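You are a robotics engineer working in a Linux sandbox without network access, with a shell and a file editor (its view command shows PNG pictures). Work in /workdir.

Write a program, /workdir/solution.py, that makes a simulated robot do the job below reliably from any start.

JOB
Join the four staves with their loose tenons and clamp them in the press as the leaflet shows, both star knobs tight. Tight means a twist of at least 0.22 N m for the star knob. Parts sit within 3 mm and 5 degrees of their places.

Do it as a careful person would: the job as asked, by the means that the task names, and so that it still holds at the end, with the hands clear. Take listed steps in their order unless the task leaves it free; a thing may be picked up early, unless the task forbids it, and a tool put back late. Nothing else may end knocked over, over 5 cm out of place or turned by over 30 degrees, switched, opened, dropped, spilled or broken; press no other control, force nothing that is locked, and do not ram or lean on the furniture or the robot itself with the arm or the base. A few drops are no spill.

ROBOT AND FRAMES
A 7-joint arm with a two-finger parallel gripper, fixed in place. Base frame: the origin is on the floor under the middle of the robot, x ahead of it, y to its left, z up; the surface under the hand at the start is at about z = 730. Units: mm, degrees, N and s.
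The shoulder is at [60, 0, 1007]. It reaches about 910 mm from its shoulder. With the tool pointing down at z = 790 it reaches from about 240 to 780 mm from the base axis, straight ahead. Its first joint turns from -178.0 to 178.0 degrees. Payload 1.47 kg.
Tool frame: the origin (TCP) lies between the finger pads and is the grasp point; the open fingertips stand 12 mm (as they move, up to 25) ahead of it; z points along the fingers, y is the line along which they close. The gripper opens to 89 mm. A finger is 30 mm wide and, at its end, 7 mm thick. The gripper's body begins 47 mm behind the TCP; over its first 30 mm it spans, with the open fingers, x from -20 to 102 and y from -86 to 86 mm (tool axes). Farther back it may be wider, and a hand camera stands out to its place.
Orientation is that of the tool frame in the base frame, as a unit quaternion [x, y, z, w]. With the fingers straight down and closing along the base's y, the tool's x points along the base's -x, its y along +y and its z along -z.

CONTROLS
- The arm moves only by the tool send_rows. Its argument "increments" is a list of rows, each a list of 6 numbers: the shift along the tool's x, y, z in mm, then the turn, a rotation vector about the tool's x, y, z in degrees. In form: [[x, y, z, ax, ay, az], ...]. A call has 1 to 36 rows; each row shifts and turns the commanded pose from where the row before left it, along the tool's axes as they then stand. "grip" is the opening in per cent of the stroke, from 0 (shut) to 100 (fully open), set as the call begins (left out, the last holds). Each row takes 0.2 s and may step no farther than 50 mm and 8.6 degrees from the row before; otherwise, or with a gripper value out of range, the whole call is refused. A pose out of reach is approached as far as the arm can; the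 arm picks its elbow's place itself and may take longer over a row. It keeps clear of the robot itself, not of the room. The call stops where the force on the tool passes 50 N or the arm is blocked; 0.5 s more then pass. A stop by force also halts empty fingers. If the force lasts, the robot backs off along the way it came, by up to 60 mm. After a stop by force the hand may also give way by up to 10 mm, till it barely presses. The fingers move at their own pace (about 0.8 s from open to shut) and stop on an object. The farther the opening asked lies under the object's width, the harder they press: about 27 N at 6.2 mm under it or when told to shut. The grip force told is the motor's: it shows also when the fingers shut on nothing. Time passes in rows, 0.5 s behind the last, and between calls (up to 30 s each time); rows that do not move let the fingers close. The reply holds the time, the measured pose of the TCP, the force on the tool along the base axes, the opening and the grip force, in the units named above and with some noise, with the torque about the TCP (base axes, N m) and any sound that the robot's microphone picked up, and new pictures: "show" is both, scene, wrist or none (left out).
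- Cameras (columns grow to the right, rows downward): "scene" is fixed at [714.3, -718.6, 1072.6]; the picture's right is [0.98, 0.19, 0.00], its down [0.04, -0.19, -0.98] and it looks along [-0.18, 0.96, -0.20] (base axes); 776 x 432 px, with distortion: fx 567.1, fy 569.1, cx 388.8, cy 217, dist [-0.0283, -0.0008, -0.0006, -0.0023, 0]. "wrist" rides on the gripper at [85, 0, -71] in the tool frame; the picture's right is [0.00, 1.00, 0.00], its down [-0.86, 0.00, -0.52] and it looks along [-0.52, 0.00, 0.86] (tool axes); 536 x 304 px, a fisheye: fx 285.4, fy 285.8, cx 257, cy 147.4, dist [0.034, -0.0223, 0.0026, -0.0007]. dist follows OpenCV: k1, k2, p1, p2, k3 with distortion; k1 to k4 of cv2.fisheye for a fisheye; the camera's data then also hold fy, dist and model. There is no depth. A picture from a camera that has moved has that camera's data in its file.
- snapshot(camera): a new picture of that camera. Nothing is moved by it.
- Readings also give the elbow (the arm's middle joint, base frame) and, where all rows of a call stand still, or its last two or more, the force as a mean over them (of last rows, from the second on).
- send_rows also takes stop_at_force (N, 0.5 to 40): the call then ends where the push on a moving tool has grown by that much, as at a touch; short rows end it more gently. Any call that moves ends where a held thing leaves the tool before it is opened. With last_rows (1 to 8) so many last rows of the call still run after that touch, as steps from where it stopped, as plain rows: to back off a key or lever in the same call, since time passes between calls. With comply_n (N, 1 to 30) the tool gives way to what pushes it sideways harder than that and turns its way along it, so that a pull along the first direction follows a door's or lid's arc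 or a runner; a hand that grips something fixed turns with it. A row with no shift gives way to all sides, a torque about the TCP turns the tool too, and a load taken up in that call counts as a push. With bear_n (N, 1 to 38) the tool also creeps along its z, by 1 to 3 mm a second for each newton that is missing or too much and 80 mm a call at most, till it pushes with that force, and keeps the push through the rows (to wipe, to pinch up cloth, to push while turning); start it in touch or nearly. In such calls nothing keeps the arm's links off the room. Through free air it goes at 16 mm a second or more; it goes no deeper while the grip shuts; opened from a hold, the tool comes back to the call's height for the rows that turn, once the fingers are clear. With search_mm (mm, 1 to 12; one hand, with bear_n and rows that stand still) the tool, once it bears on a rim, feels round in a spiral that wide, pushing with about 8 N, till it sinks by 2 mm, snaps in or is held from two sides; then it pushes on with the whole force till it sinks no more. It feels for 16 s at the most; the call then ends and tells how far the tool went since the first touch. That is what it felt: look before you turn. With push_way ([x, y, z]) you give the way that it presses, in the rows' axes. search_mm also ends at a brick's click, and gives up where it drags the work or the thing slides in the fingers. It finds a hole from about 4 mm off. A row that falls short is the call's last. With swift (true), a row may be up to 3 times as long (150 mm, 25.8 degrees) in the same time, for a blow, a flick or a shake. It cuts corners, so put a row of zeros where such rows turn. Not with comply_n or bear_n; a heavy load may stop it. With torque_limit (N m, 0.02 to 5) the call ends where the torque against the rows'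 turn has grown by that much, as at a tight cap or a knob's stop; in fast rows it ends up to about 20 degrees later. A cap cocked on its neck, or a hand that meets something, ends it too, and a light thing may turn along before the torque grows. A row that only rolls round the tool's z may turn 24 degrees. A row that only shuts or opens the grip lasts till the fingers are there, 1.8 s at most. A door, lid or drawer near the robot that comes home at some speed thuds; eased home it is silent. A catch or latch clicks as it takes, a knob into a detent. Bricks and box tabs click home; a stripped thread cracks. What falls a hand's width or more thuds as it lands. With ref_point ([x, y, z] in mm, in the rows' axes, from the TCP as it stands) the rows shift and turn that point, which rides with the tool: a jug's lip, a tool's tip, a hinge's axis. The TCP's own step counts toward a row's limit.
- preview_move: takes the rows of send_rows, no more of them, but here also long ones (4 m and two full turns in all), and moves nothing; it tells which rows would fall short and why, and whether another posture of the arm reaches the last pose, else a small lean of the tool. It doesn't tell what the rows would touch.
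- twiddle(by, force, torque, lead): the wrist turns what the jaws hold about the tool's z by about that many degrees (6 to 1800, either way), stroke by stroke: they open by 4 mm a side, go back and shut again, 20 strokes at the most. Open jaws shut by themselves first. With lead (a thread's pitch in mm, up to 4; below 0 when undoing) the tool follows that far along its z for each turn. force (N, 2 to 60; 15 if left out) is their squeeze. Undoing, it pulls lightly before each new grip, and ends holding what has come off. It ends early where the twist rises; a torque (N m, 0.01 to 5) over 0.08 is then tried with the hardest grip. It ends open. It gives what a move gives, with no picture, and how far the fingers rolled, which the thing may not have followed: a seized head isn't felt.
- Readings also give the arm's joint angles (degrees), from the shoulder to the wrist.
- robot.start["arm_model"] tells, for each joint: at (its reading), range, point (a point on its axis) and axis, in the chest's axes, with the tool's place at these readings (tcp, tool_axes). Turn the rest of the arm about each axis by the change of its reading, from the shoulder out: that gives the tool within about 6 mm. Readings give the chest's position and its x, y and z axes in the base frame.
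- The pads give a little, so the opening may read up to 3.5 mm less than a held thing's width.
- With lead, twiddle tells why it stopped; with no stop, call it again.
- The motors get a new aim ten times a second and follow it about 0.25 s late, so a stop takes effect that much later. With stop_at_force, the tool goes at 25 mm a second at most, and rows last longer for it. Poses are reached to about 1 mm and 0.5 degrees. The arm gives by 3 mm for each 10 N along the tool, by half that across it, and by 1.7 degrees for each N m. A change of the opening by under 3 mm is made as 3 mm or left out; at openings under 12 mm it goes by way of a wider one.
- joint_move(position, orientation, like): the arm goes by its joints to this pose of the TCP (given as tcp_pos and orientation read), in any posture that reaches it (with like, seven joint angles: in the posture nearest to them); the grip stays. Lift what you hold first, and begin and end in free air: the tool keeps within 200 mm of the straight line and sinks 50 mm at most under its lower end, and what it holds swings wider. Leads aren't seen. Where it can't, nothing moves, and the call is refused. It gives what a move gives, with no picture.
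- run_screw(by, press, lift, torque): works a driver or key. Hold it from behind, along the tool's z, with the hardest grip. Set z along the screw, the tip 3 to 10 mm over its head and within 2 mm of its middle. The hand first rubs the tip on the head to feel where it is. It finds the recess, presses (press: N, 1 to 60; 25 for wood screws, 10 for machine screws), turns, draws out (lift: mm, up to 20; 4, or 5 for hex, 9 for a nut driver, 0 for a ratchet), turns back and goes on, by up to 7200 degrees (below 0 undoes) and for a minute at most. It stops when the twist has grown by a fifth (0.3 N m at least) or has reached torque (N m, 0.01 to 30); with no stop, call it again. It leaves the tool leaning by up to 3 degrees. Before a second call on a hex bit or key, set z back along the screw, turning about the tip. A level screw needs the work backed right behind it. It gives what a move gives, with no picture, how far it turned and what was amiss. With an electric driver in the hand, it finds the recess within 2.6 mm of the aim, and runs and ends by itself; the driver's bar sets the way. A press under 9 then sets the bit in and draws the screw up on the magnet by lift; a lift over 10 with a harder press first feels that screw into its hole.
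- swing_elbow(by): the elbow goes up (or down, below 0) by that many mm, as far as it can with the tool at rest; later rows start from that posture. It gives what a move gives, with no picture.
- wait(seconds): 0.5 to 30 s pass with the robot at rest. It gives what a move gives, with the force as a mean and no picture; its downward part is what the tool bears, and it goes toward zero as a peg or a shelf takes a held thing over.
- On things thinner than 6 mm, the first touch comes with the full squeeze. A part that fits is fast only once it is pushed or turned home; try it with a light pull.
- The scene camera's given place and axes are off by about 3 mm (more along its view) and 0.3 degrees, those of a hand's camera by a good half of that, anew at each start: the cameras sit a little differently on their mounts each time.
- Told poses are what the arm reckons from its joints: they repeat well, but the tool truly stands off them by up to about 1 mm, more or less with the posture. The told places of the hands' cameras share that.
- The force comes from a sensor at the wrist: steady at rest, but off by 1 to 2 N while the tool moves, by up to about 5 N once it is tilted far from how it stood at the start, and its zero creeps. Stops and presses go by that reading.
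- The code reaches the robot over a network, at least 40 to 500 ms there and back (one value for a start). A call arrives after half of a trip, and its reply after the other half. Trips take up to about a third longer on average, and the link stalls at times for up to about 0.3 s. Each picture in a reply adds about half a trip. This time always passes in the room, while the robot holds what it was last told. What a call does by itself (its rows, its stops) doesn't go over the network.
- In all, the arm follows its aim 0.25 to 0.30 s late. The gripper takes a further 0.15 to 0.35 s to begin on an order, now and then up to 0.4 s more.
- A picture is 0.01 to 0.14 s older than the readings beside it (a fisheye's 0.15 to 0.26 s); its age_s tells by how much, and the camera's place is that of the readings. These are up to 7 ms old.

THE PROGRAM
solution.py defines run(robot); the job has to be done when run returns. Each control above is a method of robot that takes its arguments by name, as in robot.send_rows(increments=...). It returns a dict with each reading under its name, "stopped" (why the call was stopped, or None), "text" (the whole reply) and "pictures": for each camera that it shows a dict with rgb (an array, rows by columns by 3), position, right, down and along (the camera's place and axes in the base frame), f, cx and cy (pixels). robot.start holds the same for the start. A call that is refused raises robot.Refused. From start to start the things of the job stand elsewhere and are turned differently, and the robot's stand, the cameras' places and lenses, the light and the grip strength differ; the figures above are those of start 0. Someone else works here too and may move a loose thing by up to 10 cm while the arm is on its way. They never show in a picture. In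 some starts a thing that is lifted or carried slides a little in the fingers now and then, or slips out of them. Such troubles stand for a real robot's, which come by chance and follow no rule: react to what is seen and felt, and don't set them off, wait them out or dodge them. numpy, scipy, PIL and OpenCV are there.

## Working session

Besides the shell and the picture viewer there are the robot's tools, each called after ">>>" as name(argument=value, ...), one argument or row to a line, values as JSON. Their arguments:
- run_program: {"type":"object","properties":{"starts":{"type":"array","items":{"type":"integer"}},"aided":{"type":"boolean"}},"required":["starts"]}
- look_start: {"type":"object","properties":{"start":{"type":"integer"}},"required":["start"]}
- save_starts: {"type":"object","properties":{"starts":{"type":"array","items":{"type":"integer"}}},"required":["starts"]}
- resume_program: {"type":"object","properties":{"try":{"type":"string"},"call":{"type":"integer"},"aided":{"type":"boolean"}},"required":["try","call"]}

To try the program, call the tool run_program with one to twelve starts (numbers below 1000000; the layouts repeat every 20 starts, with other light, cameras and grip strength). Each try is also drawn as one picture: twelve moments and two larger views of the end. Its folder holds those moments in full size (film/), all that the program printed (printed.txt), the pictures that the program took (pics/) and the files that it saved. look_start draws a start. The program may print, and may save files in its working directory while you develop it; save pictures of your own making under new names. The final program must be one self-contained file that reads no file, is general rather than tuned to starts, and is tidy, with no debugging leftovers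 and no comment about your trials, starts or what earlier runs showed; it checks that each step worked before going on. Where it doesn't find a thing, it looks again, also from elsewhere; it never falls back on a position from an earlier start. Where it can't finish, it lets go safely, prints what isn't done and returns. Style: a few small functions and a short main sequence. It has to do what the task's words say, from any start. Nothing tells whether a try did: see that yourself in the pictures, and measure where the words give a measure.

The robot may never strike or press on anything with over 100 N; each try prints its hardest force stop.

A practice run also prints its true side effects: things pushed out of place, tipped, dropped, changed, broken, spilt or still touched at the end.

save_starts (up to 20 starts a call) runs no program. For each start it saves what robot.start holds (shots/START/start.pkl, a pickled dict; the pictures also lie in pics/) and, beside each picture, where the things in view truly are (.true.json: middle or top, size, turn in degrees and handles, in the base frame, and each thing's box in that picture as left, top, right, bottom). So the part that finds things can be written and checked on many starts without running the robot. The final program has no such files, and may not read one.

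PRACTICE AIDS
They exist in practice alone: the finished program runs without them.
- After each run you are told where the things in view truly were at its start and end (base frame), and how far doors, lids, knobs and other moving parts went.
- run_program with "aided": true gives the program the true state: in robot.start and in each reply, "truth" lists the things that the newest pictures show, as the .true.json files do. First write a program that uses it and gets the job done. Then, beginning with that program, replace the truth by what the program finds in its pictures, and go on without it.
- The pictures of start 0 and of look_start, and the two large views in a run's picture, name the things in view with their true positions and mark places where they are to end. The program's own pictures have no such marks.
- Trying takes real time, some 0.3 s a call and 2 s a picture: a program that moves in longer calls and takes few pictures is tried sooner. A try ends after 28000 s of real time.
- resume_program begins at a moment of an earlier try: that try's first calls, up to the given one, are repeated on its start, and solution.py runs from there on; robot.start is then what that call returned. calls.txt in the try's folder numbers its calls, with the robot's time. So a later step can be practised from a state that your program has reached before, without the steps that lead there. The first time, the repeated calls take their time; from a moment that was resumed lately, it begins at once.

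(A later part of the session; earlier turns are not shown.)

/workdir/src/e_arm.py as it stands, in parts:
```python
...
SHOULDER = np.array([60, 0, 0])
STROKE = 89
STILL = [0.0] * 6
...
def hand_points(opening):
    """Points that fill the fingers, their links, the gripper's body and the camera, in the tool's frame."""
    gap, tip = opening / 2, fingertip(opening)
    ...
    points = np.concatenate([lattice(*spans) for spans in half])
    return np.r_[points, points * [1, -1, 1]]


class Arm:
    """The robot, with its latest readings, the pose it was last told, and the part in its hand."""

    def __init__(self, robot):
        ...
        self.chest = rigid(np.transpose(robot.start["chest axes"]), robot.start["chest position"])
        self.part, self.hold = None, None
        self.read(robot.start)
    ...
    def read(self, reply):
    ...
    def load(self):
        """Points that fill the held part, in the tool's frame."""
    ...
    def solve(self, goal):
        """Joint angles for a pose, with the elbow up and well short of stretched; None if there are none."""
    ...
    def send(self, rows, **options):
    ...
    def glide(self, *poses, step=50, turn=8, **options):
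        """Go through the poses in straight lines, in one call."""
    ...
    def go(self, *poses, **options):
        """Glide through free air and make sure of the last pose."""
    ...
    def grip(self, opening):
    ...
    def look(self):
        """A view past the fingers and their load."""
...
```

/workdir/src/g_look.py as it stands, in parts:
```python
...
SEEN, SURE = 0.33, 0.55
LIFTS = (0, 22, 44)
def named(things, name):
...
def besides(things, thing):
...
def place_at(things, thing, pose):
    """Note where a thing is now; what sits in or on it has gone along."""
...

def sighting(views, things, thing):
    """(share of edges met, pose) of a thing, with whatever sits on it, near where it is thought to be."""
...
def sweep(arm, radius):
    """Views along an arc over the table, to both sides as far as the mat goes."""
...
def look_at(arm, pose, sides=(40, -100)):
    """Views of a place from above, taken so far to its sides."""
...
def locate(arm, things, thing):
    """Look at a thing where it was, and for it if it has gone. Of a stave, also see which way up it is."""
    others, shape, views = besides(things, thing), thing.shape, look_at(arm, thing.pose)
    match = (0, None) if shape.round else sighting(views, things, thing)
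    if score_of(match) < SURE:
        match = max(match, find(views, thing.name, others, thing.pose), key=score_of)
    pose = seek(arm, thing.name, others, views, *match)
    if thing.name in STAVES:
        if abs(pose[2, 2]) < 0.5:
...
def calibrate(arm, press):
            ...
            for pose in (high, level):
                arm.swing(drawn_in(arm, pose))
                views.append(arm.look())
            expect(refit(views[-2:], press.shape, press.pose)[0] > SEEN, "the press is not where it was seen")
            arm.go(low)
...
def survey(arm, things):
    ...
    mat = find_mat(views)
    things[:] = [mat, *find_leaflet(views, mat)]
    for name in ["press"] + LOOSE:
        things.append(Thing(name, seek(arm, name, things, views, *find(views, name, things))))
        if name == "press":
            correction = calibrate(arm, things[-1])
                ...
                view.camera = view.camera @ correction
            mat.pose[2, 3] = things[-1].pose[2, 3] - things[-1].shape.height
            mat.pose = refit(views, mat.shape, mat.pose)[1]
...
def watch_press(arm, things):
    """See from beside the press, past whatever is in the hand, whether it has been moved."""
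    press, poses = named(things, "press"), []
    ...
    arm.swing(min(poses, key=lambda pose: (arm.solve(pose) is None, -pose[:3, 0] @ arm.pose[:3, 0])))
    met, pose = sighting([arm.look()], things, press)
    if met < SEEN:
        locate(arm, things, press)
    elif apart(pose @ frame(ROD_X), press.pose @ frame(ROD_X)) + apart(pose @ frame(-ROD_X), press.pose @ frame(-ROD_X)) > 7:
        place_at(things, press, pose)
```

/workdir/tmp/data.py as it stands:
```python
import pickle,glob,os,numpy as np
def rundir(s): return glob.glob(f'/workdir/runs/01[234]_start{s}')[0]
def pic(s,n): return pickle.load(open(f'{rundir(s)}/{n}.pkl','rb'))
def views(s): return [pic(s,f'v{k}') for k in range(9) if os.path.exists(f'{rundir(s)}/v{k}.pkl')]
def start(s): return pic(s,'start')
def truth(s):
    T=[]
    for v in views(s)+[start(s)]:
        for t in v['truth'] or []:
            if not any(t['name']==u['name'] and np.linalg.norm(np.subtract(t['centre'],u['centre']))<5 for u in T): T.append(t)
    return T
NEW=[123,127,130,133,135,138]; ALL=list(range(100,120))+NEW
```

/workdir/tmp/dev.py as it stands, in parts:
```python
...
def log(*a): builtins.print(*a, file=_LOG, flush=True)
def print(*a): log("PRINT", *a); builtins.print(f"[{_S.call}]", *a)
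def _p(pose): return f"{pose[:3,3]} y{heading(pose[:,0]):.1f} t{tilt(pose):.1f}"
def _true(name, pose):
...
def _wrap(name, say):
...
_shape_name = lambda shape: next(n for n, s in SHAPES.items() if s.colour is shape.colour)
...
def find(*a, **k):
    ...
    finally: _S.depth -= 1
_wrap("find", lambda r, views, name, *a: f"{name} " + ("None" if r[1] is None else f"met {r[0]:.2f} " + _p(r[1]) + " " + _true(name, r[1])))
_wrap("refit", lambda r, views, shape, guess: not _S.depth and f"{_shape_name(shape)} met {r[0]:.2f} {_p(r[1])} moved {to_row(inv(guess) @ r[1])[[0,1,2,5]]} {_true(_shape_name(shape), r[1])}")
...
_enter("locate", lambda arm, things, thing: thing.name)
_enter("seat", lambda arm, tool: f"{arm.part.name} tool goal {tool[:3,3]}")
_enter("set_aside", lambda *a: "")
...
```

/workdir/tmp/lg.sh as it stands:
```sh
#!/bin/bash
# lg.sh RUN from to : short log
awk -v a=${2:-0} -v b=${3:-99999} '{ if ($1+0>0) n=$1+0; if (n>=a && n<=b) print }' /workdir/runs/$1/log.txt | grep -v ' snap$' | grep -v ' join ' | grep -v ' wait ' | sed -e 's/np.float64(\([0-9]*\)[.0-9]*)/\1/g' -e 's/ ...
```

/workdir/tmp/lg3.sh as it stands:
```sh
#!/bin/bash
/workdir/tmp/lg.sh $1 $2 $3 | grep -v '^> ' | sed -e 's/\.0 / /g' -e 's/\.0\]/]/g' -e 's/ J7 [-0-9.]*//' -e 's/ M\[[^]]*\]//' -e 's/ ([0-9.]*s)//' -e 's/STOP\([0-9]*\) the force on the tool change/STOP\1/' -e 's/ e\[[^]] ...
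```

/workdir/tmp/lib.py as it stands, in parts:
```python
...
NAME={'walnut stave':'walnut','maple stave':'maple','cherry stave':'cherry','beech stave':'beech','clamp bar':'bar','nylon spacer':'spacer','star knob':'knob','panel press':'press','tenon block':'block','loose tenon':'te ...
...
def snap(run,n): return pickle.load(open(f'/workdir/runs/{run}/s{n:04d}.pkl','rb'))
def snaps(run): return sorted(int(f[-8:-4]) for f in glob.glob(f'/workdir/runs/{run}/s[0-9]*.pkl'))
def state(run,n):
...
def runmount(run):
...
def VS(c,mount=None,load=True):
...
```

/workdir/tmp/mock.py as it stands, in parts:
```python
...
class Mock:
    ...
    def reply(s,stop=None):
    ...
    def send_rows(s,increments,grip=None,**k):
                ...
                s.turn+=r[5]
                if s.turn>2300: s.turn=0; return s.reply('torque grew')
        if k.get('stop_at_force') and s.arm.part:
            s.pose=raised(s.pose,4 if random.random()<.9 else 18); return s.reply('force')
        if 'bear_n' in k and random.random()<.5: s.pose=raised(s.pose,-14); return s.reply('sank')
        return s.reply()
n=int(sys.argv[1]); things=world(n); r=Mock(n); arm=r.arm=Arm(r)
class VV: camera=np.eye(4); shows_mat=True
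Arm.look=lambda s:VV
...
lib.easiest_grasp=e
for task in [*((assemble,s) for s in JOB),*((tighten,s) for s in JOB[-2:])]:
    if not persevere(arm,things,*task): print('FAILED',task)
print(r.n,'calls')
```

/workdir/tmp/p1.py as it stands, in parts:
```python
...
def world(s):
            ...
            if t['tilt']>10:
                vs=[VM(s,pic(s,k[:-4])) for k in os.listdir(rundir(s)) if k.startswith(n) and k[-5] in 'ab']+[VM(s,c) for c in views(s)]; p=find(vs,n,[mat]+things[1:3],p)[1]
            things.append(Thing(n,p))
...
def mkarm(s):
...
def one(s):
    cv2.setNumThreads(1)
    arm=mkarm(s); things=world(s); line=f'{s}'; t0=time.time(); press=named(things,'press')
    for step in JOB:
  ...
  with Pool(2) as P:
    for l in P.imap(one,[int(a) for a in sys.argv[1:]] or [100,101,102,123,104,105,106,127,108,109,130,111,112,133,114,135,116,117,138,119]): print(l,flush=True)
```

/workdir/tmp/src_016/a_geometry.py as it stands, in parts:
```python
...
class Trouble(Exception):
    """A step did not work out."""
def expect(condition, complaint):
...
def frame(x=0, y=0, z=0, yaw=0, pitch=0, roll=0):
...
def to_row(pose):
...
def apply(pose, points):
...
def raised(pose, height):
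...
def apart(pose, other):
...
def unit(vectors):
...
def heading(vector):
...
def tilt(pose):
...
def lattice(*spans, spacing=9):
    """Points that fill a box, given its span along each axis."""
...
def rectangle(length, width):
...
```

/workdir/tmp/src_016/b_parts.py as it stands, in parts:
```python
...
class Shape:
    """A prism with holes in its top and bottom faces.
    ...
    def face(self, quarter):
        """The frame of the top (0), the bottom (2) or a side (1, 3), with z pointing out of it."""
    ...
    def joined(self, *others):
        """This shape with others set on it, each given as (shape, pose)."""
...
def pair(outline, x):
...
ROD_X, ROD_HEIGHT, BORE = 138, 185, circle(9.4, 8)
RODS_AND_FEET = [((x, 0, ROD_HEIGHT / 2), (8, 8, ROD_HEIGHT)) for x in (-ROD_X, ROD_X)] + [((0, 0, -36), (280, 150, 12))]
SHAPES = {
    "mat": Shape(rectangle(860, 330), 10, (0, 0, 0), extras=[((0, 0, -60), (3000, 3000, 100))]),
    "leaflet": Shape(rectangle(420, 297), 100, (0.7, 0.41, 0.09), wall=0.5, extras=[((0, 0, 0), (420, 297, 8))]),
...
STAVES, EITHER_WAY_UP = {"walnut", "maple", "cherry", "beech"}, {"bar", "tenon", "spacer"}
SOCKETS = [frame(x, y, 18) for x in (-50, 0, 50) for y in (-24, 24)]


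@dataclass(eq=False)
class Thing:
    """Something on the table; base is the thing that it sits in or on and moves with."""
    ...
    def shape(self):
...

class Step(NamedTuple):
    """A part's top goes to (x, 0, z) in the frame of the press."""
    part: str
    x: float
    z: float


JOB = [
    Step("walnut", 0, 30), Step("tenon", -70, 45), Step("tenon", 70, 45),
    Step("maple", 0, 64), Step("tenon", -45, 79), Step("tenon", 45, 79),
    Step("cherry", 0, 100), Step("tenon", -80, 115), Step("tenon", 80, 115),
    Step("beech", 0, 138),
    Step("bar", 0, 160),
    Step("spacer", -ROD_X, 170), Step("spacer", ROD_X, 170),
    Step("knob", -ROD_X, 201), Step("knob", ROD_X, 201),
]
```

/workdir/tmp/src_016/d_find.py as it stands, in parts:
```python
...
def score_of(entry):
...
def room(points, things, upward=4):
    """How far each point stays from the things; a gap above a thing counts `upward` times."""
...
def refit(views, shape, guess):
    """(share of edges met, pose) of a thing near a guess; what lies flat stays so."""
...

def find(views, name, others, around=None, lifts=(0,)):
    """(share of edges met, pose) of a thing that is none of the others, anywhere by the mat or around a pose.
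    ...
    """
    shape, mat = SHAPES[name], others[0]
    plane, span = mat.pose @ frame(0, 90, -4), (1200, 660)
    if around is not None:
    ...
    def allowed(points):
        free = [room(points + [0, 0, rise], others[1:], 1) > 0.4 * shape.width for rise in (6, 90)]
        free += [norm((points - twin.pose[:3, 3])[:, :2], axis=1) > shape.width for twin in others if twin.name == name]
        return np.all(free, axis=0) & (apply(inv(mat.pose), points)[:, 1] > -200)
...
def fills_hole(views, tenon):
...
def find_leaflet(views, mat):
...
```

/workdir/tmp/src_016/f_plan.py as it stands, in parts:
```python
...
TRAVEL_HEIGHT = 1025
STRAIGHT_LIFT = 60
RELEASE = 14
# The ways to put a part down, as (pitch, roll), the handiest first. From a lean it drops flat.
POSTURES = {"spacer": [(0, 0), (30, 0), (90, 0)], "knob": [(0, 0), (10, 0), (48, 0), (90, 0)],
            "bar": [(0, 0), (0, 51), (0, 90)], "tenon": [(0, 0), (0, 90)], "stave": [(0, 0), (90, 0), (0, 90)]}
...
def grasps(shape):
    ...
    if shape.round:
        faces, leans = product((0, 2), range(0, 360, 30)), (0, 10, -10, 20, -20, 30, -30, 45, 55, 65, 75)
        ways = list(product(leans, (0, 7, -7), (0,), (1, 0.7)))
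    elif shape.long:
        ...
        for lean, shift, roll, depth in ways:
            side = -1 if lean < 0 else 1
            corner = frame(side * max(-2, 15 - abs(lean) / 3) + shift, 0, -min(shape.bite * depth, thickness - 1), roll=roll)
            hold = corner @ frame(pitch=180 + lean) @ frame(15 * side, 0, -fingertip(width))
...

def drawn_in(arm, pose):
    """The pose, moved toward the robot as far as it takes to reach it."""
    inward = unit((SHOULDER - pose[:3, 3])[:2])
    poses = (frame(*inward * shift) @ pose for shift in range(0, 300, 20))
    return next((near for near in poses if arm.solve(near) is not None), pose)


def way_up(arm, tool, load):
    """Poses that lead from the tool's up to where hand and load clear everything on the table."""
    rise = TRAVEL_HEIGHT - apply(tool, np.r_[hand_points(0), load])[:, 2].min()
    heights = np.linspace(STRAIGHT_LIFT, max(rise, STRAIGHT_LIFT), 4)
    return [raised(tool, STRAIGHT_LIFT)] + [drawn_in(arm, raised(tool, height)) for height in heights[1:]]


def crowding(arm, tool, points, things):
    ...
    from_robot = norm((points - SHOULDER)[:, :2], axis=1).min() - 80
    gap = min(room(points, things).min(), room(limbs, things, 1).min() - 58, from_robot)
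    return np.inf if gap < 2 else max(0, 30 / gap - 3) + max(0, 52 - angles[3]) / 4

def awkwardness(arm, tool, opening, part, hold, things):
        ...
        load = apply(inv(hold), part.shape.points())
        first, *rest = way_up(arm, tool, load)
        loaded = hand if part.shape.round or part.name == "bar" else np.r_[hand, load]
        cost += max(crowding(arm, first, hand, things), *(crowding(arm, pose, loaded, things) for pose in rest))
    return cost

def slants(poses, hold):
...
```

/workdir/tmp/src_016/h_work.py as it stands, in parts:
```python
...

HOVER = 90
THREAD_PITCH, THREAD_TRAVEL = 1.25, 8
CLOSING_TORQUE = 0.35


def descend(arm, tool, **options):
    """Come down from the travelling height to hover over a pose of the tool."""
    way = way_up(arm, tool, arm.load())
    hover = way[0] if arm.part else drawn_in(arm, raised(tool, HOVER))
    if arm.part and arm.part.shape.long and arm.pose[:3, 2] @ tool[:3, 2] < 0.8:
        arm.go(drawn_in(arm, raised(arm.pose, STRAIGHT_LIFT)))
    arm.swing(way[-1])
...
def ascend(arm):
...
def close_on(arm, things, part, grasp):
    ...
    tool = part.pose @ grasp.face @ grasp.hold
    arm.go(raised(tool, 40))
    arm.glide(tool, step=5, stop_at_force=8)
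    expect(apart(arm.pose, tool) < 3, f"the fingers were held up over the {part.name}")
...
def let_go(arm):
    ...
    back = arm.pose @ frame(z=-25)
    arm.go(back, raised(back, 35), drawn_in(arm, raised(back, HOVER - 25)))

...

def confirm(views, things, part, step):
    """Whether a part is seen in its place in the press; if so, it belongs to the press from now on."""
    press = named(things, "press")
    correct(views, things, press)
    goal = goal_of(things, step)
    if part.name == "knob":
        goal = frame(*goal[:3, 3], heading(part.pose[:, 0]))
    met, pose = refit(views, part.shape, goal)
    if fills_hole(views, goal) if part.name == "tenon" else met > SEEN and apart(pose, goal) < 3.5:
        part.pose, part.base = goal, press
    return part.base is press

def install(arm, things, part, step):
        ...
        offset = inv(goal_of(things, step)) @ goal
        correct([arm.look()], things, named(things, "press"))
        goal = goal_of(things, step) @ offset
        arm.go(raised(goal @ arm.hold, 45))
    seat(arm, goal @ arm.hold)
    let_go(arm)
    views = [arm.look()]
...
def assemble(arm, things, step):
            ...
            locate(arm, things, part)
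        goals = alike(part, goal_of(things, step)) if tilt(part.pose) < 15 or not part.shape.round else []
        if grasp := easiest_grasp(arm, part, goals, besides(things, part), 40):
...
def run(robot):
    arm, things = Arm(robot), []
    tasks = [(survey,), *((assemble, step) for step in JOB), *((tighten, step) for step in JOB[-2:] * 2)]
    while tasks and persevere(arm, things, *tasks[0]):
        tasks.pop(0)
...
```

```bash
cd /workdir
cat > tmp/ed.py <<'E'
def sub(f,a,b):
    f='/workdir/src/'+f if '/' not in f else f
    s=open(f).read(); assert s.count(a)==1,(f,a,s.count(a)); open(f,'w').write(s.replace(a,b))
def func(f,name,new):
    import re
    f='/workdir/src/'+f; s=open(f).read()
    m=re.search(r'^def '+name+r'\(.*?(?=^\S|\Z)',s[:],re.S|re.M); 
    i=m.start(); j=re.compile(r'^\S',re.M).search(s,s.index('\n',i)+1); j=j.start() if j else len(s)
    open(f,'w').write(s[:i]+(new.strip('\n')+('\n\n\n' if j<len(s) else '\n') if new else '')+s[j:])
E
cd tmp && python - <<'E'
from ed import *
# parts
sub('b_parts.py','''SHAPES = {
''','''WALL_AND_WINDOW = [((-740, 93, 0), (4000, 200, 2000)), ((0, 70, 500), (1200, 200, 1000)), ((0, 45, 10), (1200, 200, 20))]
SHAPES = {
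    "sill": Shape(rectangle(1200, 200), 30, (0, 0, 0), extras=WALL_AND_WINDOW),
''')
sub('b_parts.py','''SOCKETS = [frame(x, y, 18) for x in (-50, 0, 50) for y in (-24, 24)]
''','''SOCKETS = [frame(x, y, 18) for x in (-50, 0, 50) for y in (-24, 24)]
SILL_FROM_MAT = frame(740, 405, 248)
''')
s=open('/workdir/src/b_parts.py').read(); i=s.index('class Step')
open('/workdir/src/b_parts.py','w').write(s[:i]+'''class Step(NamedTuple):
    """A part's top goes to (x, 0, z) in the frame of the press; its slot, tenons or rods take it in by depth."""
    part: str
    x: float
    z: float
    depth: float


JOB = [
    Step("walnut", 0, 30, 12), Step("tenon", -70, 45, 15), Step("tenon", 70, 45, 15),
    Step("maple", 0, 64, 15), Step("tenon", -45, 79, 15), Step("tenon", 45, 79, 15),
    Step("cherry", 0, 100, 15), Step("tenon", -80, 115, 15), Step("tenon", 80, 115, 15),
    Step("beech", 0, 138, 15),
    Step("bar", 0, 160, 47),
    Step("spacer", -ROD_X, 170, 25), Step("spacer", ROD_X, 170, 25),
    Step("knob", -ROD_X, 201, 7.5), Step("knob", ROD_X, 201, 7.5),
]
''')
# arm
sub('e_arm.py','''"""Points that fill the fingers, their links, the gripper's body and the camera, in the tool's frame."""''','''"""Points that fill the fingers, their links, the gripper's body, the camera and the wrist, in the tool's frame."""''')
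sub('e_arm.py','''    return np.r_[points, points * [1, -1, 1]]''','''    return np.r_[points, points * [1, -1, 1], lattice((-45, 45), (-45, 45), (-260, -150), spacing=31)]''')
sub('e_arm.py','self.part, self.hold = None, None','self.part, self.hold, self.walls = None, None, []')
sub('e_arm.py','"""The robot, with its latest readings, the pose it was last told, and the part in its hand."""','"""The robot, with its latest readings, the pose it was last told, the part in its hand and the walls it keeps off."""')
# planner
sub('f_plan.py','"spacer": [(0, 0), (30, 0), (90, 0)]','"spacer": [(0, 0), (35, 0), (90, 0)]')
sub('f_plan.py','''(0, 10, -10, 20, -20, 30, -30, 45, 55, 65, 75)
        ways = list(product(leans, (0, 7, -7), (0,), (1, 0.7)))''','''(0, 10, -10, 20, -20, 30, -30, 45, 55, 65, 80)
        ways = [*product(leans, (0,), (0,), (1, 0.7)), *product(leans[:3], (7, -7), (0,), (1, 0.7))]''')
sub('f_plan.py','''            side = -1 if lean < 0 else 1
            corner = frame(side * max(-2, 15 - abs(lean) / 3) + shift, 0,''','''            side, beyond = -1 if lean < 0 else 1, max(15 - abs(lean) / 3, 4 - abs(lean) / 9)
            corner = frame(side * beyond + shift, 0,''')
func('f_plan.py','drawn_in','''
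def drawn_in(arm, pose):
    """The pose, moved toward the robot as far as it takes to reach it and to keep well off the walls."""
    inward = unit((SHOULDER - pose[:3, 3])[:2])
    poses = (frame(*inward * shift) @ pose for shift in range(0, 300, 20))
    clear = (near for near in poses if room(apply(near, hand_points(STROKE)), arm.walls, 0.4).min() > 30)
    return next((near for near in clear if arm.solve(near) is not None), pose)
''')
sub('f_plan.py','max(rise, STRAIGHT_LIFT), 4)','max(rise, STRAIGHT_LIFT), 5)')
sub('f_plan.py','''    gap = min(room(points, things).min(), room(limbs, things, 1).min() - 58, from_robot)
''','''    from_walls = room(points, arm.walls, 1).min() - 8
    gap = min(room(points, things).min(), room(limbs, things + arm.walls, 1).min() - 58, from_robot, from_walls)
''')
# find with a shape
sub('d_find.py','def find(views, name, others, around=None, lifts=(0,)):','def find(views, shape, others, around=None, lifts=(0,)):')
sub('d_find.py','''    shape, mat = SHAPES[name], others[0]
''','''    mat, twins = others[0], [thing for thing in others if thing.shape is shape]
''')
sub('d_find.py','for twin in others if twin.name == name]','for twin in twins]')
# looking
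func('g_look.py','sighting','''
def with_riders(things, thing):
    """A thing's shape, together with whatever sits in or on it."""
    riders = [(rider.shape, inv(thing.pose) @ rider.pose) for rider in things if rider.base is thing]
    return thing.shape.joined(*riders) if riders else thing.shape
''')
func('g_look.py','correct','''
def correct(views, things, thing, enough=SEEN):
    """Take a thing's exact pose from a close look. Returns whether it was seen where expected."""
    met, pose = refit(views, with_riders(things, thing), thing.pose)
    if there := met > enough and apart(pose, thing.pose) < 8:
        place_at(things, thing, pose)
    return there
''')
func('g_look.py','seek','''
def seek(arm, name, shape, others, views, match):
    """The pose of a thing, given the best match so far. While in doubt, look closer, then over the whole table."""
    met, pose = match
    for radius in (560, 400, None):
        if met < SURE and pose is not None:
            views += look_at(arm, pose)
            met, pose = find(views[-2:], shape, others, pose, LIFTS)
        if met < SURE and radius:
            views += sweep(arm, radius)
            met, pose = find(views, shape, others, None, LIFTS)
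    expect(met > SEEN, f"the {name} is nowhere to be seen")
    return pose
''')
sub('g_look.py','''besides(things, thing), thing.shape, look_at(arm, thing.pose)
    match = (0, None) if shape.round else sighting(views, things, thing)
    if score_of(match) < SURE:
        match = max(match, find(views, thing.name, others, thing.pose), key=score_of)
    pose = seek(arm, thing.name, others, views, *match)
''','''besides(things, thing), with_riders(things, thing), look_at(arm, thing.pose)
    match = (0, None) if shape.round else refit(views, shape, thing.pose)
    if score_of(match) < SURE:
        match = max(match, find(views, shape, others, thing.pose), key=score_of)
    pose = seek(arm, thing.name, shape, others, views, match)
''')
sub('g_look.py','''    things[:] = [mat, *find_leaflet(views, mat)]
''','''    things[:], arm.walls = [mat, *find_leaflet(views, mat)], [Thing("sill", mat.pose @ SILL_FROM_MAT)]
''')
sub('g_look.py','''        things.append(Thing(name, seek(arm, name, things, views, *find(views, name, things))))
''','''        shape = SHAPES[name]
        things.append(Thing(name, seek(arm, name, shape, things, views, find(views, shape, things))))
''')
sub('g_look.py','''things[-1].pose[2, 3] - things[-1].shape.height''','''things[-1].pose[2, 3] - shape.height''')
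sub('g_look.py','''    met, pose = sighting([arm.look()], things, press)
    if met < SEEN:
        locate(arm, things, press)
    elif apart(pose @ frame(ROD_X), press.pose @ frame(ROD_X)) + apart(pose @ frame(-ROD_X), press.pose @ frame(-ROD_X)) > 7:
        place_at(things, press, pose)
''','''    if not correct([arm.look()], things, press):
        locate(arm, things, press)
''')
sub('g_look.py','"""See from beside the press, past whatever is in the hand, whether it has been moved."""','"""See from beside the press, past whatever is in the hand, where exactly it stands."""')
# work
sub('h_work.py','''THREAD_PITCH, THREAD_TRAVEL = 1.25, 8
CLOSING_TORQUE = 0.35
''','''NUDGES = np.array(sorted(product(range(-2, 3), range(-2, 3), (0, 1, -1)), key=norm)[:31]) * [1.2, 0.9, 0.4]
THREAD_PITCH, THREAD_TRAVEL = 1.25, 7.5
CLOSING_TORQUE = 0.35
''')
func('h_work.py','seat','''
def touch(arm, tool, start, end, force=2.5):
    """Lower the held part gently, between two heights of the tool over a pose. Returns the height at which it rests."""
    above = raised(tool, start)
    arm.glide(raised(arm.pose, max(0, (above - arm.pose)[2, 3])), above, step=2.5)
    arm.glide(raised(tool, end), step=1.5, stop_at_force=force)
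    return (arm.pose - tool)[2, 3]


def find_way_in(arm, goal, rim):
    """Try at and around a goal until the held part sinks past the rim. Returns whether it did."""
    for count, (x, y, yaw) in enumerate(NUDGES):
        if touch(arm, goal @ frame(x, y, yaw=yaw) @ arm.hold, rim + 5, rim - 7) < rim - 5.5:
            return True
        if count % 7 == 6 and len(arm.part.shape.holes_below) < 2:
            for _ in range(2):
                arm.send([STILL] * 3, bear_n=10, search_mm=4, push_way=(-arm.pose[2, :3]).tolist())
                if (arm.pose - goal @ arm.hold)[2, 3] < rim + 2 - min(arm.depth, 12):
                    return True
    return False


def seat(arm, goal, depth):
    """Feel how high the rim of the held part's place is, find the way in and push the part home."""
    tool, name = goal @ arm.hold, arm.part.name
    rim = touch(arm, tool @ frame(y=6), depth + 12, depth - 10)
    if abs(rim - depth) > 2.5:
        rim = touch(arm, tool @ frame(y=6), rim + 5, depth - 10, force=7)
    expect(rim > depth - 9 and find_way_in(arm, goal, rim), f"the {name} found no way in")
    home = raised(arm.pose, (tool - arm.pose)[2, 3] + rim - depth)
    for _ in range(3):
        if (arm.pose - home)[2, 3] > 1.5:
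            arm.glide(raised(home, -1), step=2, stop_at_force=5)
    expect((arm.pose - home)[2, 3] < 4, f"the {name} did not go all the way in")
'''.replace('rim + 2 - min(arm.depth, 12)','rim - 6.5'))
func('h_work.py','confirm','''
def confirm(views, things, part, step):
    """Whether a part is seen in its place in the press; if so, it belongs to the press from now on."""
    press, goal = named(things, "press"), goal_of(things, step)
    if part.name == "knob":
        goal = frame(*goal[:3, 3], heading(part.pose[:, 0]))
    met, pose = refit(views, part.shape, goal)
    if fills_hole(views, goal) if part.name == "tenon" else met > SEEN and apart(pose, goal) < 3.5:
        part.pose, part.base = goal, press
    return part.base is press
''')
sub('h_work.py','''        correct([arm.look()], things, named(things, "press"))
        goal = goal_of(things, step) @ offset
        arm.go(raised(goal @ arm.hold, 45))
    seat(arm, goal @ arm.hold)
''','''        correct([arm.look()], things, named(things, "press"), SURE)
        goal = goal_of(things, step) @ offset
    seat(arm, goal, step.depth)
''')
func('h_work.py','tighten','''
def stroke(arm, knob, hold, travel):
    """Turn the gripped knob as far as the wrist goes, or down by so much. Returns whether it came tight."""
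    start = arm.angles[6]
    count = 3 * min(int((170 - start) / 60), 1 + int(6 * travel / THREAD_PITCH))
    rows = [[0, 0, 1, 0, 0, 0]] + [[0, 0, THREAD_PITCH / 18, 0, 0, 20]] * count + [[0, 0, -1, 0, 0, 0], STILL]
    arm.send(rows, torque_limit=CLOSING_TORQUE)
    arm.aim, sunk = arm.pose, THREAD_PITCH * (arm.angles[6] - start) / 360
    knob.pose = frame(*knob.pose[:3, 3] - [0, 0, sunk], heading((arm.pose @ inv(hold))[:, 0]))
    return "torque" in arm.stopped


def screw_down(arm, things, step, travel):
    """Turn a knob until it is so far down its rod, or tight. Returns whether it is tight, and how far down it is."""
    watch_press(arm, things)
    goal = goal_of(things, step)
    knob = min((thing for thing in things if thing.name == "knob"), key=lambda thing: apart(thing.pose, goal))
    plain = [(arm.solve(knob.pose @ grasp.face @ grasp.hold), grasp) for grasp in grasps(knob.shape) if grasp.cost == 0]
    hold = close_on(arm, things, knob, min(plain, key=lambda pair: np.inf if pair[0] is None else pair[0][6])[1])
    first, wrist, level = arm.pose, arm.angles[6], knob.pose[2, 3]
    while not (tight := stroke(arm, knob, hold, travel - (goal - knob.pose)[2, 3])) and (goal - knob.pose)[2, 3] < travel:
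        arm.grip(knob.shape.length + RELEASE)
        arm.send([[0, 0, 0, 0, 0, -20]] * round((arm.angles[6] - wrist) / 20) + [STILL])
        arm.aim = arm.pose
        arm.go(raised(first, knob.pose[2, 3] - level))
        arm.grip(0)
    if not tight:
        arm.glide(raised(arm.pose, 4), step=1, stop_at_force=3)
    on_thread, down = bool(arm.stopped), (goal - knob.pose)[2, 3]
    arm.grip(knob.shape.length + RELEASE)
    ascend(arm)
    if not on_thread:
        knob.pose = raised(knob.pose, down)
        raise Trouble("a knob has not taken its thread")
    return tight, down


def run_down(arm, things, step):
    """Bring a knob nearly onto its spacer, so that tightening the other one cannot lever the bar up."""
    screw_down(arm, things, step, THREAD_TRAVEL - 1)


def tighten(arm, things, step):
    tight, down = screw_down(arm, things, step, THREAD_TRAVEL + 3)
    expect(tight and down > THREAD_TRAVEL - 3, "a knob is not down and tight")
''')
sub('h_work.py','''    tasks = [(survey,), *((assemble, step) for step in JOB), *((tighten, step) for step in JOB[-2:] * 2)]
''','''    left, right = JOB[-2:]
    tasks = [(survey,), *((assemble, step) for step in JOB), (run_down, right), *((tighten, step) for step in (left, right) * 2)]
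''')
sub('/workdir/tmp/dev.py','lambda r, views, name, *a: f"{name} " + ("None" if r[1] is None else f"met {r[0]:.2f} " + _p(r[1]) + " " + _true(name, r[1])))','lambda r, views, shape, *a: f"{_shape_name(shape)} " + ("None" if r[1] is None else f"met {r[0]:.2f} " + _p(r[1]) + " " + _true(_shape_name(shape), r[1])))')
sub('/workdir/tmp/dev.py','''lambda arm, tool: f"{arm.part.name} tool goal {tool[:3,3]}")''','''lambda arm, goal, depth: f"{arm.part.name} tool goal {(goal @ arm.hold)[:3,3]}")
_wrap("touch", lambda r, arm, tool, *a, **k: f"{r:.1f} off {to_row(inv(tool) @ arm.pose)[[0,1,5]]}")''')
sub('/workdir/tmp/p1.py',"p=find(vs,n,","p=find(vs,SHAPES[n],")
sub('/workdir/tmp/p1.py',"things=world(s); line","things=world(s); arm.walls=[Thing('sill',things[0].pose@SILL_FROM_MAT)]; line")
E
cd .. && sed -i 's/    arm=mkarm(s); things/    arm=mkarm(s); things/' tmp/p1.py && cd tmp && timeout 560 python p1.py
```

```text
100 ten(t0):l8,c2+5+0 kno(t0):l55,c14+3+10 9s
101 5s
102 7s
123 spa(t0):l10,c10+1+0 spacer:NONE 31s
104 ten(t0):l16,c4+5+0 8s
105 7s
106 spa(t0):l0,c7+1+0 6s
127 5s
108 wal(t0):l0,c4+3+0 6s
109 map(t0):l0,c4+2+0 ten(t0):l16,c4+5+0 8s
130 wal(t0):l0,c4+9+0 spa0(t38):l0,c0+1+0 spa(t0):l0,c0+0+0 kno(t0):l30,c8+2+0 8s
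111 kno(t0):l30,c8+0+0 5s
112 5s
133 kno0(t45):l55,c20+3+10 kno(t0):l0,c0+0+0 5s
114 spa(t0):l10,c2+4+0 4s
135 wal(t0):l0,c8+4+0 che(t0):l24,c6+2+0 spa(t0):l20,c5+2+0 kno0(t32):l55,c20+4+10 kno(t0):l0,c0+0+0 11s
116 map(t0):l0,c8+1+0 4s
117 5s
138 spa1(t90):l80,c20+1+0 spa(t0):l0,c0+0+0 spa(t0):l30,c8+0+0 7s
```

```bash
cd /workdir/tmp && cat > p4.py <<'E'
from p1 import *
for s in map(int,sys.argv[1:]):
    arm=mkarm(s); things=world(s); mat=things[0]; arm.walls=[Thing('sill',mat.pose@SILL_FROM_MAT)]
    print(s,'mat',mat.pose[:3,3],heading(mat.pose[:,0]))
    for t in things:
        if t.name in('knob','spacer','block','leaflet'): print('  ',t.name,t.pose[:3,3],apply(inv(mat.pose),t.pose[:3,3]),round(tilt(t.pose)))
E
timeout 100 python p4.py 123 127 119 100; timeout 200 python p1.py 119
```

```text
123 mat [455. 190. 740.] -89.99999999999999
   leaflet [717.07 449.   873.66] [-259.    262.07  133.66] 63
   spacer [277.  -3. 740.] [ 193. -178.    0.] 0
   spacer [788. -37. 740.] [227. 333.   0.] 0
   knob [445. -20. 763.] [210. -10.  23.] 0
   knob [446.37 -20.85 763.  ] [210.85  -8.63  23.  ] 0
   block [ 540. -105.  757.] [295.  85.  17.] 0
127 mat [405. 140. 740.] -89.99999999999999
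   leaflet [665.24 409.12 874.2 ] [-269.12  260.24  134.2 ] 63
   spacer [ 404. -130.  750.] [270.  -1.  10.] 0
   spacer [687.  15. 740.] [125. 282.   0.] 0
   knob [ 333. -217.  763.] [357. -72.  23.] 0
   knob [ 334.41 -217.51  763.  ] [357.51 -70.59  23.  ] 0
   block [ 490. -155.  757.] [295.  85.  17.] 0Traceback (most recent call last):
  File "/workdir/tmp/p4.py", line 3, in <module>
    arm=mkarm(s); things=world(s); mat=things[0]; arm.walls=[Thing('sill',mat.pose@SILL_FROM_MAT)]
                         ~~~~~^^^
  File "/workdir/tmp/p1.py", line 18, in world
    b=named(things,'block')
  File "<string>", line 781, in named
StopIteration
```

```bash
cd /workdir/tmp && cat > p5.py <<'E'
from p1 import *
s=123; arm=mkarm(s); things=world(s); mat=things[0]; arm.walls=[Thing('sill',mat.pose@SILL_FROM_MAT)]
part=[t for t in things if t.name=='spacer'][1]; others=[t for t in besides(things,part) if t.name not in('tenon',)]
for g in grasps(part.shape):
    hold=g.face@g.hold; tool=part.pose@hold
    if slants(part.pose,hold)[0]==np.inf or g.opening<40 or abs(heading(tool[:,2]))>50 or tilt(g.hold)>155: continue
    a=arm.solve(tool); P=apply(tool,hand_points(g.opening))
    line=f'lean {180-tilt(g.hold):.0f} dir {heading(tool[:,2]):.0f} c{g.cost:.0f} z{P[:,2].min():.0f} J4 {None if a is None else round(a[3])} J7 {None if a is None else round(a[6])} wall {room(P,arm.walls,1).min():.0f} things {room(P,others).min():.0f}'
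    if a is not None:
        for w in way_up(arm,tool,np.zeros((0,3))): line+=f' | {apart(w,raised(tool,(w-tool)[2,3])):.0f} {crowding(arm,w,hand_points(g.opening),others):.0f}'
    print(line)
E
timeout 100 python p5.py
```

```text
lean 30 dir -30 c8 z734 J4 84 J7 -118 wall 8 things 15 | 0 inf | 100 0 | 100 0 | 100 0 | 100 0
lean 30 dir 0 c8 z734 J4 90 J7 170 wall 33 things 15 | 0 inf | 80 0 | 0 inf | 0 inf | 0 inf
lean 30 dir 30 c8 z734 J4 82 J7 111 wall 8 things 15 | 0 inf | 100 0 | 100 0 | 100 0 | 100 0
lean 30 dir -30 c8 z734 J4 84 J7 62 wall 6 things 15 | 0 inf | 120 0 | 120 0 | 100 0 | 100 0
lean 30 dir 0 c8 z734 J4 90 J7 -10 wall 7 things 15 | 0 inf | 120 0 | 120 0 | 80 0 | 60 0
lean 30 dir 30 c8 z734 J4 82 J7 -69 wall 6 things 15 | 0 inf | 120 0 | 120 0 | 100 0 | 100 0
lean 45 dir -30 c11 z734 J4 87 J7 107 wall 33 things 14 | 0 inf | 100 0 | 100 0 | 100 0 | 80 0
lean 45 dir 0 c11 z734 J4 99 J7 10 wall 39 things 14 | 0 inf | 100 0 | 80 0 | 80 0 | 60 0
lean 45 dir 30 c11 z734 J4 86 J7 -108 wall 33 things 14 | 0 inf | 100 0 | 100 0 | 100 0 | 80 0
lean 30 dir -30 c14 z736 J4 84 J7 -118 wall 8 things 24 | 0 inf | 100 0 | 100 0 | 100 0 | 100 0
lean 30 dir 0 c14 z736 J4 90 J7 170 wall 32 things 24 | 0 inf | 80 0 | 0 inf | 0 inf | 0 inf
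lean 30 dir 30 c14 z736 J4 82 J7 111 wall 8 things 24 | 0 inf | 100 0 | 100 0 | 100 0 | 100 0
lean 30 dir -30 c14 z736 J4 84 J7 62 wall 6 things 24 | 0 inf | 120 0 | 120 0 | 100 0 | 100 0
lean 30 dir 0 c14 z736 J4 90 J7 -10 wall 7 things 24 | 0 inf | 120 0 | 120 0 | 80 0 | 60 0
lean 30 dir 30 c14 z736 J4 82 J7 -69 wall 6 things 24 | 0 inf | 120 0 | 120 0 | 100 0 | 100 0
lean 55 dir -30 c14 z733 J4 89 J7 132 wall 34 things 14 | 0 inf | 80 inf | 100 0 | 100 0 | 80 0
lean 55 dir 0 c14 z733 J4 101 J7 3 wall 47 things 14 | 0 inf | 60 0 | 80 0 | 80 0 | 60 0
lean 55 dir 30 c14 z733 J4 88 J7 -129 wall 34 things 14 | 0 inf | 80 0 | 100 0 | 100 0 | 80 0
lean 65 dir -30 c16 z733 J4 92 J7 148 wall 37 things 13 | 0 inf | 80 inf | 100 inf | 100 0 | 80 0
lean 65 dir 0 c16 z733 J4 100 J7 2 wall 50 things 13 | 0 2 | 40 0 | 80 0 | 80 0 | 60 0
lean 65 dir 30 c16 z733 J4 90 J7 -143 wall 37 things 13 | 0 inf | 80 0 | 100 0 | 100 0 | 80 0
lean 45 dir -30 c17 z736 J4 87 J7 107 wall 33 things 23 | 0 inf | 100 0 | 100 0 | 100 0 | 80 0
lean 45 dir 0 c17 z736 J4 99 J7 10 wall 39 things 23 | 0 inf | 100 0 | 80 0 | 80 0 | 60 0
lean 45 dir 30 c17 z736 J4 86 J7 -107 wall 33 things 23 | 0 inf | 100 0 | 100 0 | 100 0 | 80 0
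lean 55 dir -30 c20 z736 J4 89 J7 132 wall 34 things 23 | 0 inf | 80 inf | 100 0 | 100 0 | 80 0
lean 55 dir 0 c20 z736 J4 102 J7 4 wall 47 things 23 | 0 inf | 60 0 | 80 0 | 80 0 | 60 0
lean 55 dir 30 c20 z736 J4 88 J7 -129 wall 34 things 23 | 0 inf | 80 0 | 100 0 | 100 0 | 80 0
lean 65 dir -30 c22 z735 J4 92 J7 148 wall 37 things 22 | 0 inf | 80 inf | 100 inf | 100 0 | 80 0
lean 65 dir 0 c22 z735 J4 100 J7 2 wall 50 things 22 | 0 4 | 40 0 | 80 0 | 80 0 | 60 0
lean 65 dir 30 c22 z735 J4 91 J7 -143 wall 37 things 22 | 0 inf | 80 0 | 100 0 | 100 0 | 80 0
```

```bash
cd /workdir/tmp && python - <<'E'
from ed import *
sub('f_plan.py','STRAIGHT_LIFT = 60\n','STRAIGHT_LIFT, HOVER, LOOKOUT = 30, 60, 90\n')
func('f_plan.py','way_up','''
def way_up(arm, tool, load):
    """Poses that lead from the tool's up to where hand and load clear everything on the table."""
    rise = TRAVEL_HEIGHT - apply(tool, np.r_[hand_points(0), load])[:, 2].min()
    heights = [STRAIGHT_LIFT, *np.linspace(HOVER, max(rise, HOVER), 5)]
    return [raised(tool, STRAIGHT_LIFT)] + [drawn_in(arm, raised(tool, height)) for height in heights]
''')
sub('f_plan.py','''        first, *rest = way_up(arm, tool, load)
        loaded = hand if part.shape.round or part.name == "bar" else np.r_[hand, load]
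        cost += max(crowding(arm, first, hand, things), *(crowding(arm, pose, loaded, things) for pose in rest))
''','''        loaded = hand if part.shape.round or part.name == "bar" else np.r_[hand, load]
        cost += max(crowding(arm, pose, loaded if index > 2 else hand, things) for index, pose in enumerate(way_up(arm, tool, load)))
''')
sub('h_work.py','HOVER = 90\n','')
sub('h_work.py','''    way = way_up(arm, tool, arm.load())
    hover = way[0] if arm.part else drawn_in(arm, raised(tool, HOVER))
''','''    way, hover = way_up(arm, tool, arm.load()), drawn_in(arm, raised(tool, HOVER if arm.part else LOOKOUT))
''')
sub('h_work.py','arm.go(drawn_in(arm, raised(arm.pose, STRAIGHT_LIFT)))','arm.go(drawn_in(arm, raised(arm.pose, HOVER)))')
sub('h_work.py','    arm.go(raised(tool, 40))\n','    arm.go(*way_up(arm, tool, arm.load())[2::-1])\n')
sub('h_work.py','''    arm.go(back, raised(back, 35), drawn_in(arm, raised(back, HOVER - 25)))''','''    arm.go(back, *way_up(arm, back, arm.load())[:3])''')
E
sed -i 's/138,119\]/138]/' p1.py; timeout 560 python p1.py
```

```text
100 ten(t0):l8,c2+5+0 kno(t0):l55,c14+5+10 10s
101 4s
102 8s
123 spa(t0):l10,c10+1+0 spa(t0):l45,c11+0+0 10s
104 ten(t0):l16,c4+5+0 9s
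105 4s
106 spa(t0):l0,c7+1+0 7s
127 6s
108 wal(t0):l0,c4+3+0 7s
109 map(t0):l0,c4+2+0 ten(t0):l16,c4+5+0 9s
130 wal(t0):l0,c4+9+0 spa0(t38):l0,c0+1+0 spa(t0):l0,c0+0+0 kno(t0):l30,c8+2+0 10s
111 kno(t0):l30,c8+0+0 5s
112 7s
133 kno0(t45):l55,c20+3+10 kno(t0):l0,c0+0+0 6s
114 spa(t0):l10,c2+4+0 5s
135 wal(t0):l0,c8+4+0 che(t0):l24,c6+2+0 spa(t0):l20,c5+2+0 kno0(t32):l55,c20+4+10 kno(t0):l0,c0+0+0 12s
116 map(t0):l0,c8+1+0 6s
117 6s
138 spa1(t90):l80,c20+1+0 spa(t0):l0,c0+0+0 spa(t0):l30,c8+0+0 8s
```

```bash
cd /workdir/tmp && python - <<'E'
from ed import *
m='/workdir/tmp/mock.py'
sub(m,'''        if k.get('stop_at_force') and s.arm.part:
            s.pose=raised(s.pose,4 if random.random()<.9 else 18); return s.reply('force')
        if 'bear_n' in k and random.random()<.5: s.pose=raised(s.pose,-14); return s.reply('sank')
''','''        if k.get('stop_at_force')==3: s.pose=raised(s.pose,-4); return s.reply('force')
        if k.get('stop_at_force') and s.arm.part and s.seat:
            tool,depth=s.seat; d=to_row(inv(tool)@s.pose); h=(s.pose-tool)[2,3]
            floor=depth if k['stop_at_force']!=5 and (abs(d[1])>4 or random.random()<.6) else 0
            if h<floor: s.pose=raised(s.pose,floor-h); return s.reply('force')
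        if 'bear_n' in k and random.random()<.5: s.pose=raised(s.pose,-7); return s.reply('sank')
''')
sub(m,"if s.turn>2300: s.turn=0; return s.reply('torque grew')","if s.turn>s.lim[0]: s.turn=0; s.lim.pop(0); return s.reply('torque grew')")
sub(m,"    g=100\n","    g=100; seat=None; lim=[4100,200,0,0,0,0]\n")
sub(m,"class VV:","arm.walls=[Thing('sill',things[0].pose@SILL_FROM_MAT)]\ns0=lib.seat\ndef st(arm,goal,depth):\n    r.seat=goal@arm.hold,depth\n    try: s0(arm,goal,depth)\n    finally: r.seat=None\nlib.seat=st\nclass VV:")
sub(m,"*((tighten,s) for s in JOB[-2:])]","(run_down,JOB[-1]),*((tighten,s) for s in JOB[-2:]*2)]")
sub(m,"print(r.n,'calls')","print(r.n,'calls',[round(t.pose[2,3],1) for t in things if t.name=='knob'])")
E
timeout 280 python mock.py 100 2>&1 | tail -12; timeout 280 python mock.py 138 2>&1 | tail -12; ./lg3.sh 016_start214 575 640 | grep -E 'find|refit|locate|PRINT' | head -12
```

```text
   knob t0 lean 55 cost 14 w37.0 2.7s
457 calls [np.float64(975.3), np.float64(975.5)]
   spacer t180 None 0.1s
   spacer t180 None 0.1s
the spacer does not come to lie handily
   spacer t180 None 0.1s
   spacer t180 None 0.1s
   spacer t180 None 0.1s
   spacer t180 None 0.1s
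   spacer t180 None 0.1s
the spacer does not come to lie handily
FAILED (<function assemble at 0x7ff39f1540e0>, Step(part='spacer', x=-138, z=170, depth=25))
   spacer t0 lean 30 cost 8 w24.0 2.4s
1012 calls [np.float64(975.3), np.float64(975.5)]
refit: press met 0.55 [503.5 -12.7 781.9] y-89.8 t0 moved [0.6 -0.2 -0. 0.1] T[505 -10 854] y-90 t0 d[-2.7 1.5 93.1]
refit: knob met 0.64 [507.5 -148.6 982.9] y-88.2 t0 moved [-1.5 3.6 0. 1.3] T[505 -147 979] y-90 t3 d[-1.7 -2.5 7.6]
```

```bash
cd /workdir/tmp && python - <<'E'
from ed import *
sub('h_work.py','if tilt(part.pose) < 15 or not part.shape.round else []','if abs(part.pose[2, 2]) > 0.96 or not part.shape.round else []')
E
grep -n 'locate press' ../runs/016_*/log.txt | head -4; cat > k2.py <<'E'
from lib import *
import time,random
random.seed(1)
for run in ['016_start200','016_start201','016_start213','016_start215']:
    M=runmount(run)
    L=open(f'/workdir/runs/{run}/log.txt').read().split('\n')
    calls=[int(l.split()[-1]) for l in L if l.startswith('> locate')]
    ns=snaps(run)
    for c in calls[3::3]:
        th=state(run,c+1); press=named(th,'press'); pair=[snap(run,n) for n in ns if c<n][:2]
        d=min(norm((s['tool'][:2,3]-press.pose[:2,3])) for s in pair)
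        if d>260: continue
        vs=[VS(s,M) for s in pair]; shape=with_riders(th,press); t0=time.time()
        around=press.pose@frame(random.uniform(-80,80),random.uniform(-80,80))
        met,pose=find(vs,shape,besides(th,press),around)
        print(run[-3:],c,len(shape.boxes)-4,f'd{d:.0f} met {met:.2f}',None if pose is None else to_row(inv(press.pose)@pose)[[0,1,5]].round(1),f'ref {refit(vs,shape,press.pose)[0]:.2f} {time.time()-t0:.1f}s')
E
timeout 500 python k2.py
```

```text
../runs/016_start200/log.txt:109:> locate press @call 81
../runs/016_start213/log.txt:802:> locate press @call 618
../runs/016_start213/log.txt:851:> locate press @call 661
../runs/016_start213/log.txt:900:> locate press @call 704
200 424 9 d226 met 0.16 [-268.7 -243.7    2.1] ref 0.77 2.9s
200 570 15 d189 met 0.53 [ 0.1 -0.6 -0.1] ref 0.53 5.5s
201 396 12 d198 met 0.12 [162.7  49.2  53.1] ref 0.74 2.7s
213 216 6 d203 met 0.21 [ -54.8 -232.1    0.5] ref 0.00 1.8s
213 300 9 d227 met 0.21 [ -58.6 -234.     0. ] ref 0.79 2.9s
213 366 11 d203 met 0.22 [ 264.2 -245.2    0.4] ref 0.72 3.7s
213 449 13 d226 met 0.16 [ -29.6 -248.1  164.5] ref 0.68 3.4s
213 661 17 d40 met 0.15 [ 115.8 -235.4   -1.8] ref 0.12 6.8s
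213 790 17 d40 met 0.19 [ -96.3 -234.3    1. ] ref 0.14 3.6s
215 284 6 d243 met 0.13 [ -33.2 -236.6    1. ] ref 0.82 2.2s
215 368 9 d229 met 0.17 [-81.8 -98.6 109.6] ref 0.90 3.0s
215 524 15 d211 met 0.02 [ -71.1 -235.8  151.8] ref 0.64 1.7s
```

```bash
cd /workdir && grep -h -E 'not where|slipped' runs/01[5678]_*/printed.txt /dev/null | sed 's/^\[[0-9]*\] //' | sort | uniq -c; grep -E 'not where|slipped' runs/01[5678]_*/printed.txt | sed -e 's/runs.//' -e 's/.printed.txt//' -e 's/ is not where it was seen/ MOVED/' -e 's/ slipped.*/ SLIP/' | awk -F: '{a[$1]=a[$1] " " $2} END{for(k in a) print k, substr(a[k],1,150)}' | sort
```

```text
      1 CRASH 345 Trouble('the bar slipped out of the fingers')
      1 the beech is not where it was seen
      2 the beech slipped out of the fingers
      1 the cherry slipped out of the fingers
      7 the knob is not where it was seen
      1 the knob slipped out of the fingers
      5 the maple is not where it was seen; trying again
      1 the maple slipped out of the fingers
      1 the maple slipped out of the fingers; trying again
      2 the spacer is not where it was seen
015_start1  CRASH 345 Trouble('the bar SLIP
015_start12  [147] the maple SLIP [228] the maple MOVED; trying again [270] the maple MOVED; trying again [312] the maple MOVED; trying again [354] the maple MOVE
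016_start210  [404] the beech SLIP [454] the beech SLIP [837] the beech MOVED
016_start211  [475] the knob SLIP
016_start214  [153] the maple SLIP
016_start215  [604] the knob MOVED [611] the knob MOVED [618] the knob MOVED [625] the knob MOVED [632] the knob MOVED [639] the knob MOVED [719] the knob MOVED
016_start218  [610] the spacer MOVED [687] the spacer MOVED
017_start12  [66] the cherry SLIP
```

```bash
cd /workdir && cat > tmp/k3.py <<'E'
from lib import *
for run in sorted(glob.glob('/workdir/runs/01[678]_*')):
    r=run.split('/')[-1]; seen={}; held=set(); out=[]
    L=open(run+'/log.txt').read().split('\n'); grips=[int(l.split()[0]) for l in L if "'grip': 0.0" in l]
    for n in snaps(r):
        c=snap(r,n)
        for t in c['truth'] or []:
            k=NAME.get(t['name'])
            if k in(*STAVES,'bar','press','block','mat','leaflet'):
                if k in seen and norm(np.subtract(t['centre'],seen[k][1]['centre']))>12 and k not in held and c['held']!=k and t['centre'][2]<860 and abs(t['centre'][2]-seen[k][1]['centre'][2])<3: out.append(f"{k}@{seen[k][0]}-{n} {np.subtract(t['centre'],seen[k][1]['centre'])[:2]} yaw{t['yaw']-seen[k][1]['yaw']:.0f}")
                seen[k]=n,t
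        if c['held']: held.add(c['held'])
    print(r,out[:4])
E
python tmp/k3.py; grep -c 'did not close' runs/01[678]_*/printed.txt | grep -v ':0'
```

```text
016_start200 []
016_start201 []
016_start203 []
016_start205 ['bar@490-497 [ 49. -27.] yaw0']
016_start207 []
016_start210 []
016_start211 []
016_start213 ['press@561-621 [ 44. -43.] yaw0']
016_start214 ['press@608-668 [  7. -77.] yaw2']
016_start215 []
016_start218 ['maple@175-181 [31.  0.] yaw0']
016_start219 []
017_start12 []
017_start17 []
017_start9 []
018_start17 []
018_start9 []
runs/016_start210/printed.txt:1
runs/016_start211/printed.txt:1
runs/016_start213/printed.txt:1
runs/016_start218/printed.txt:6
```

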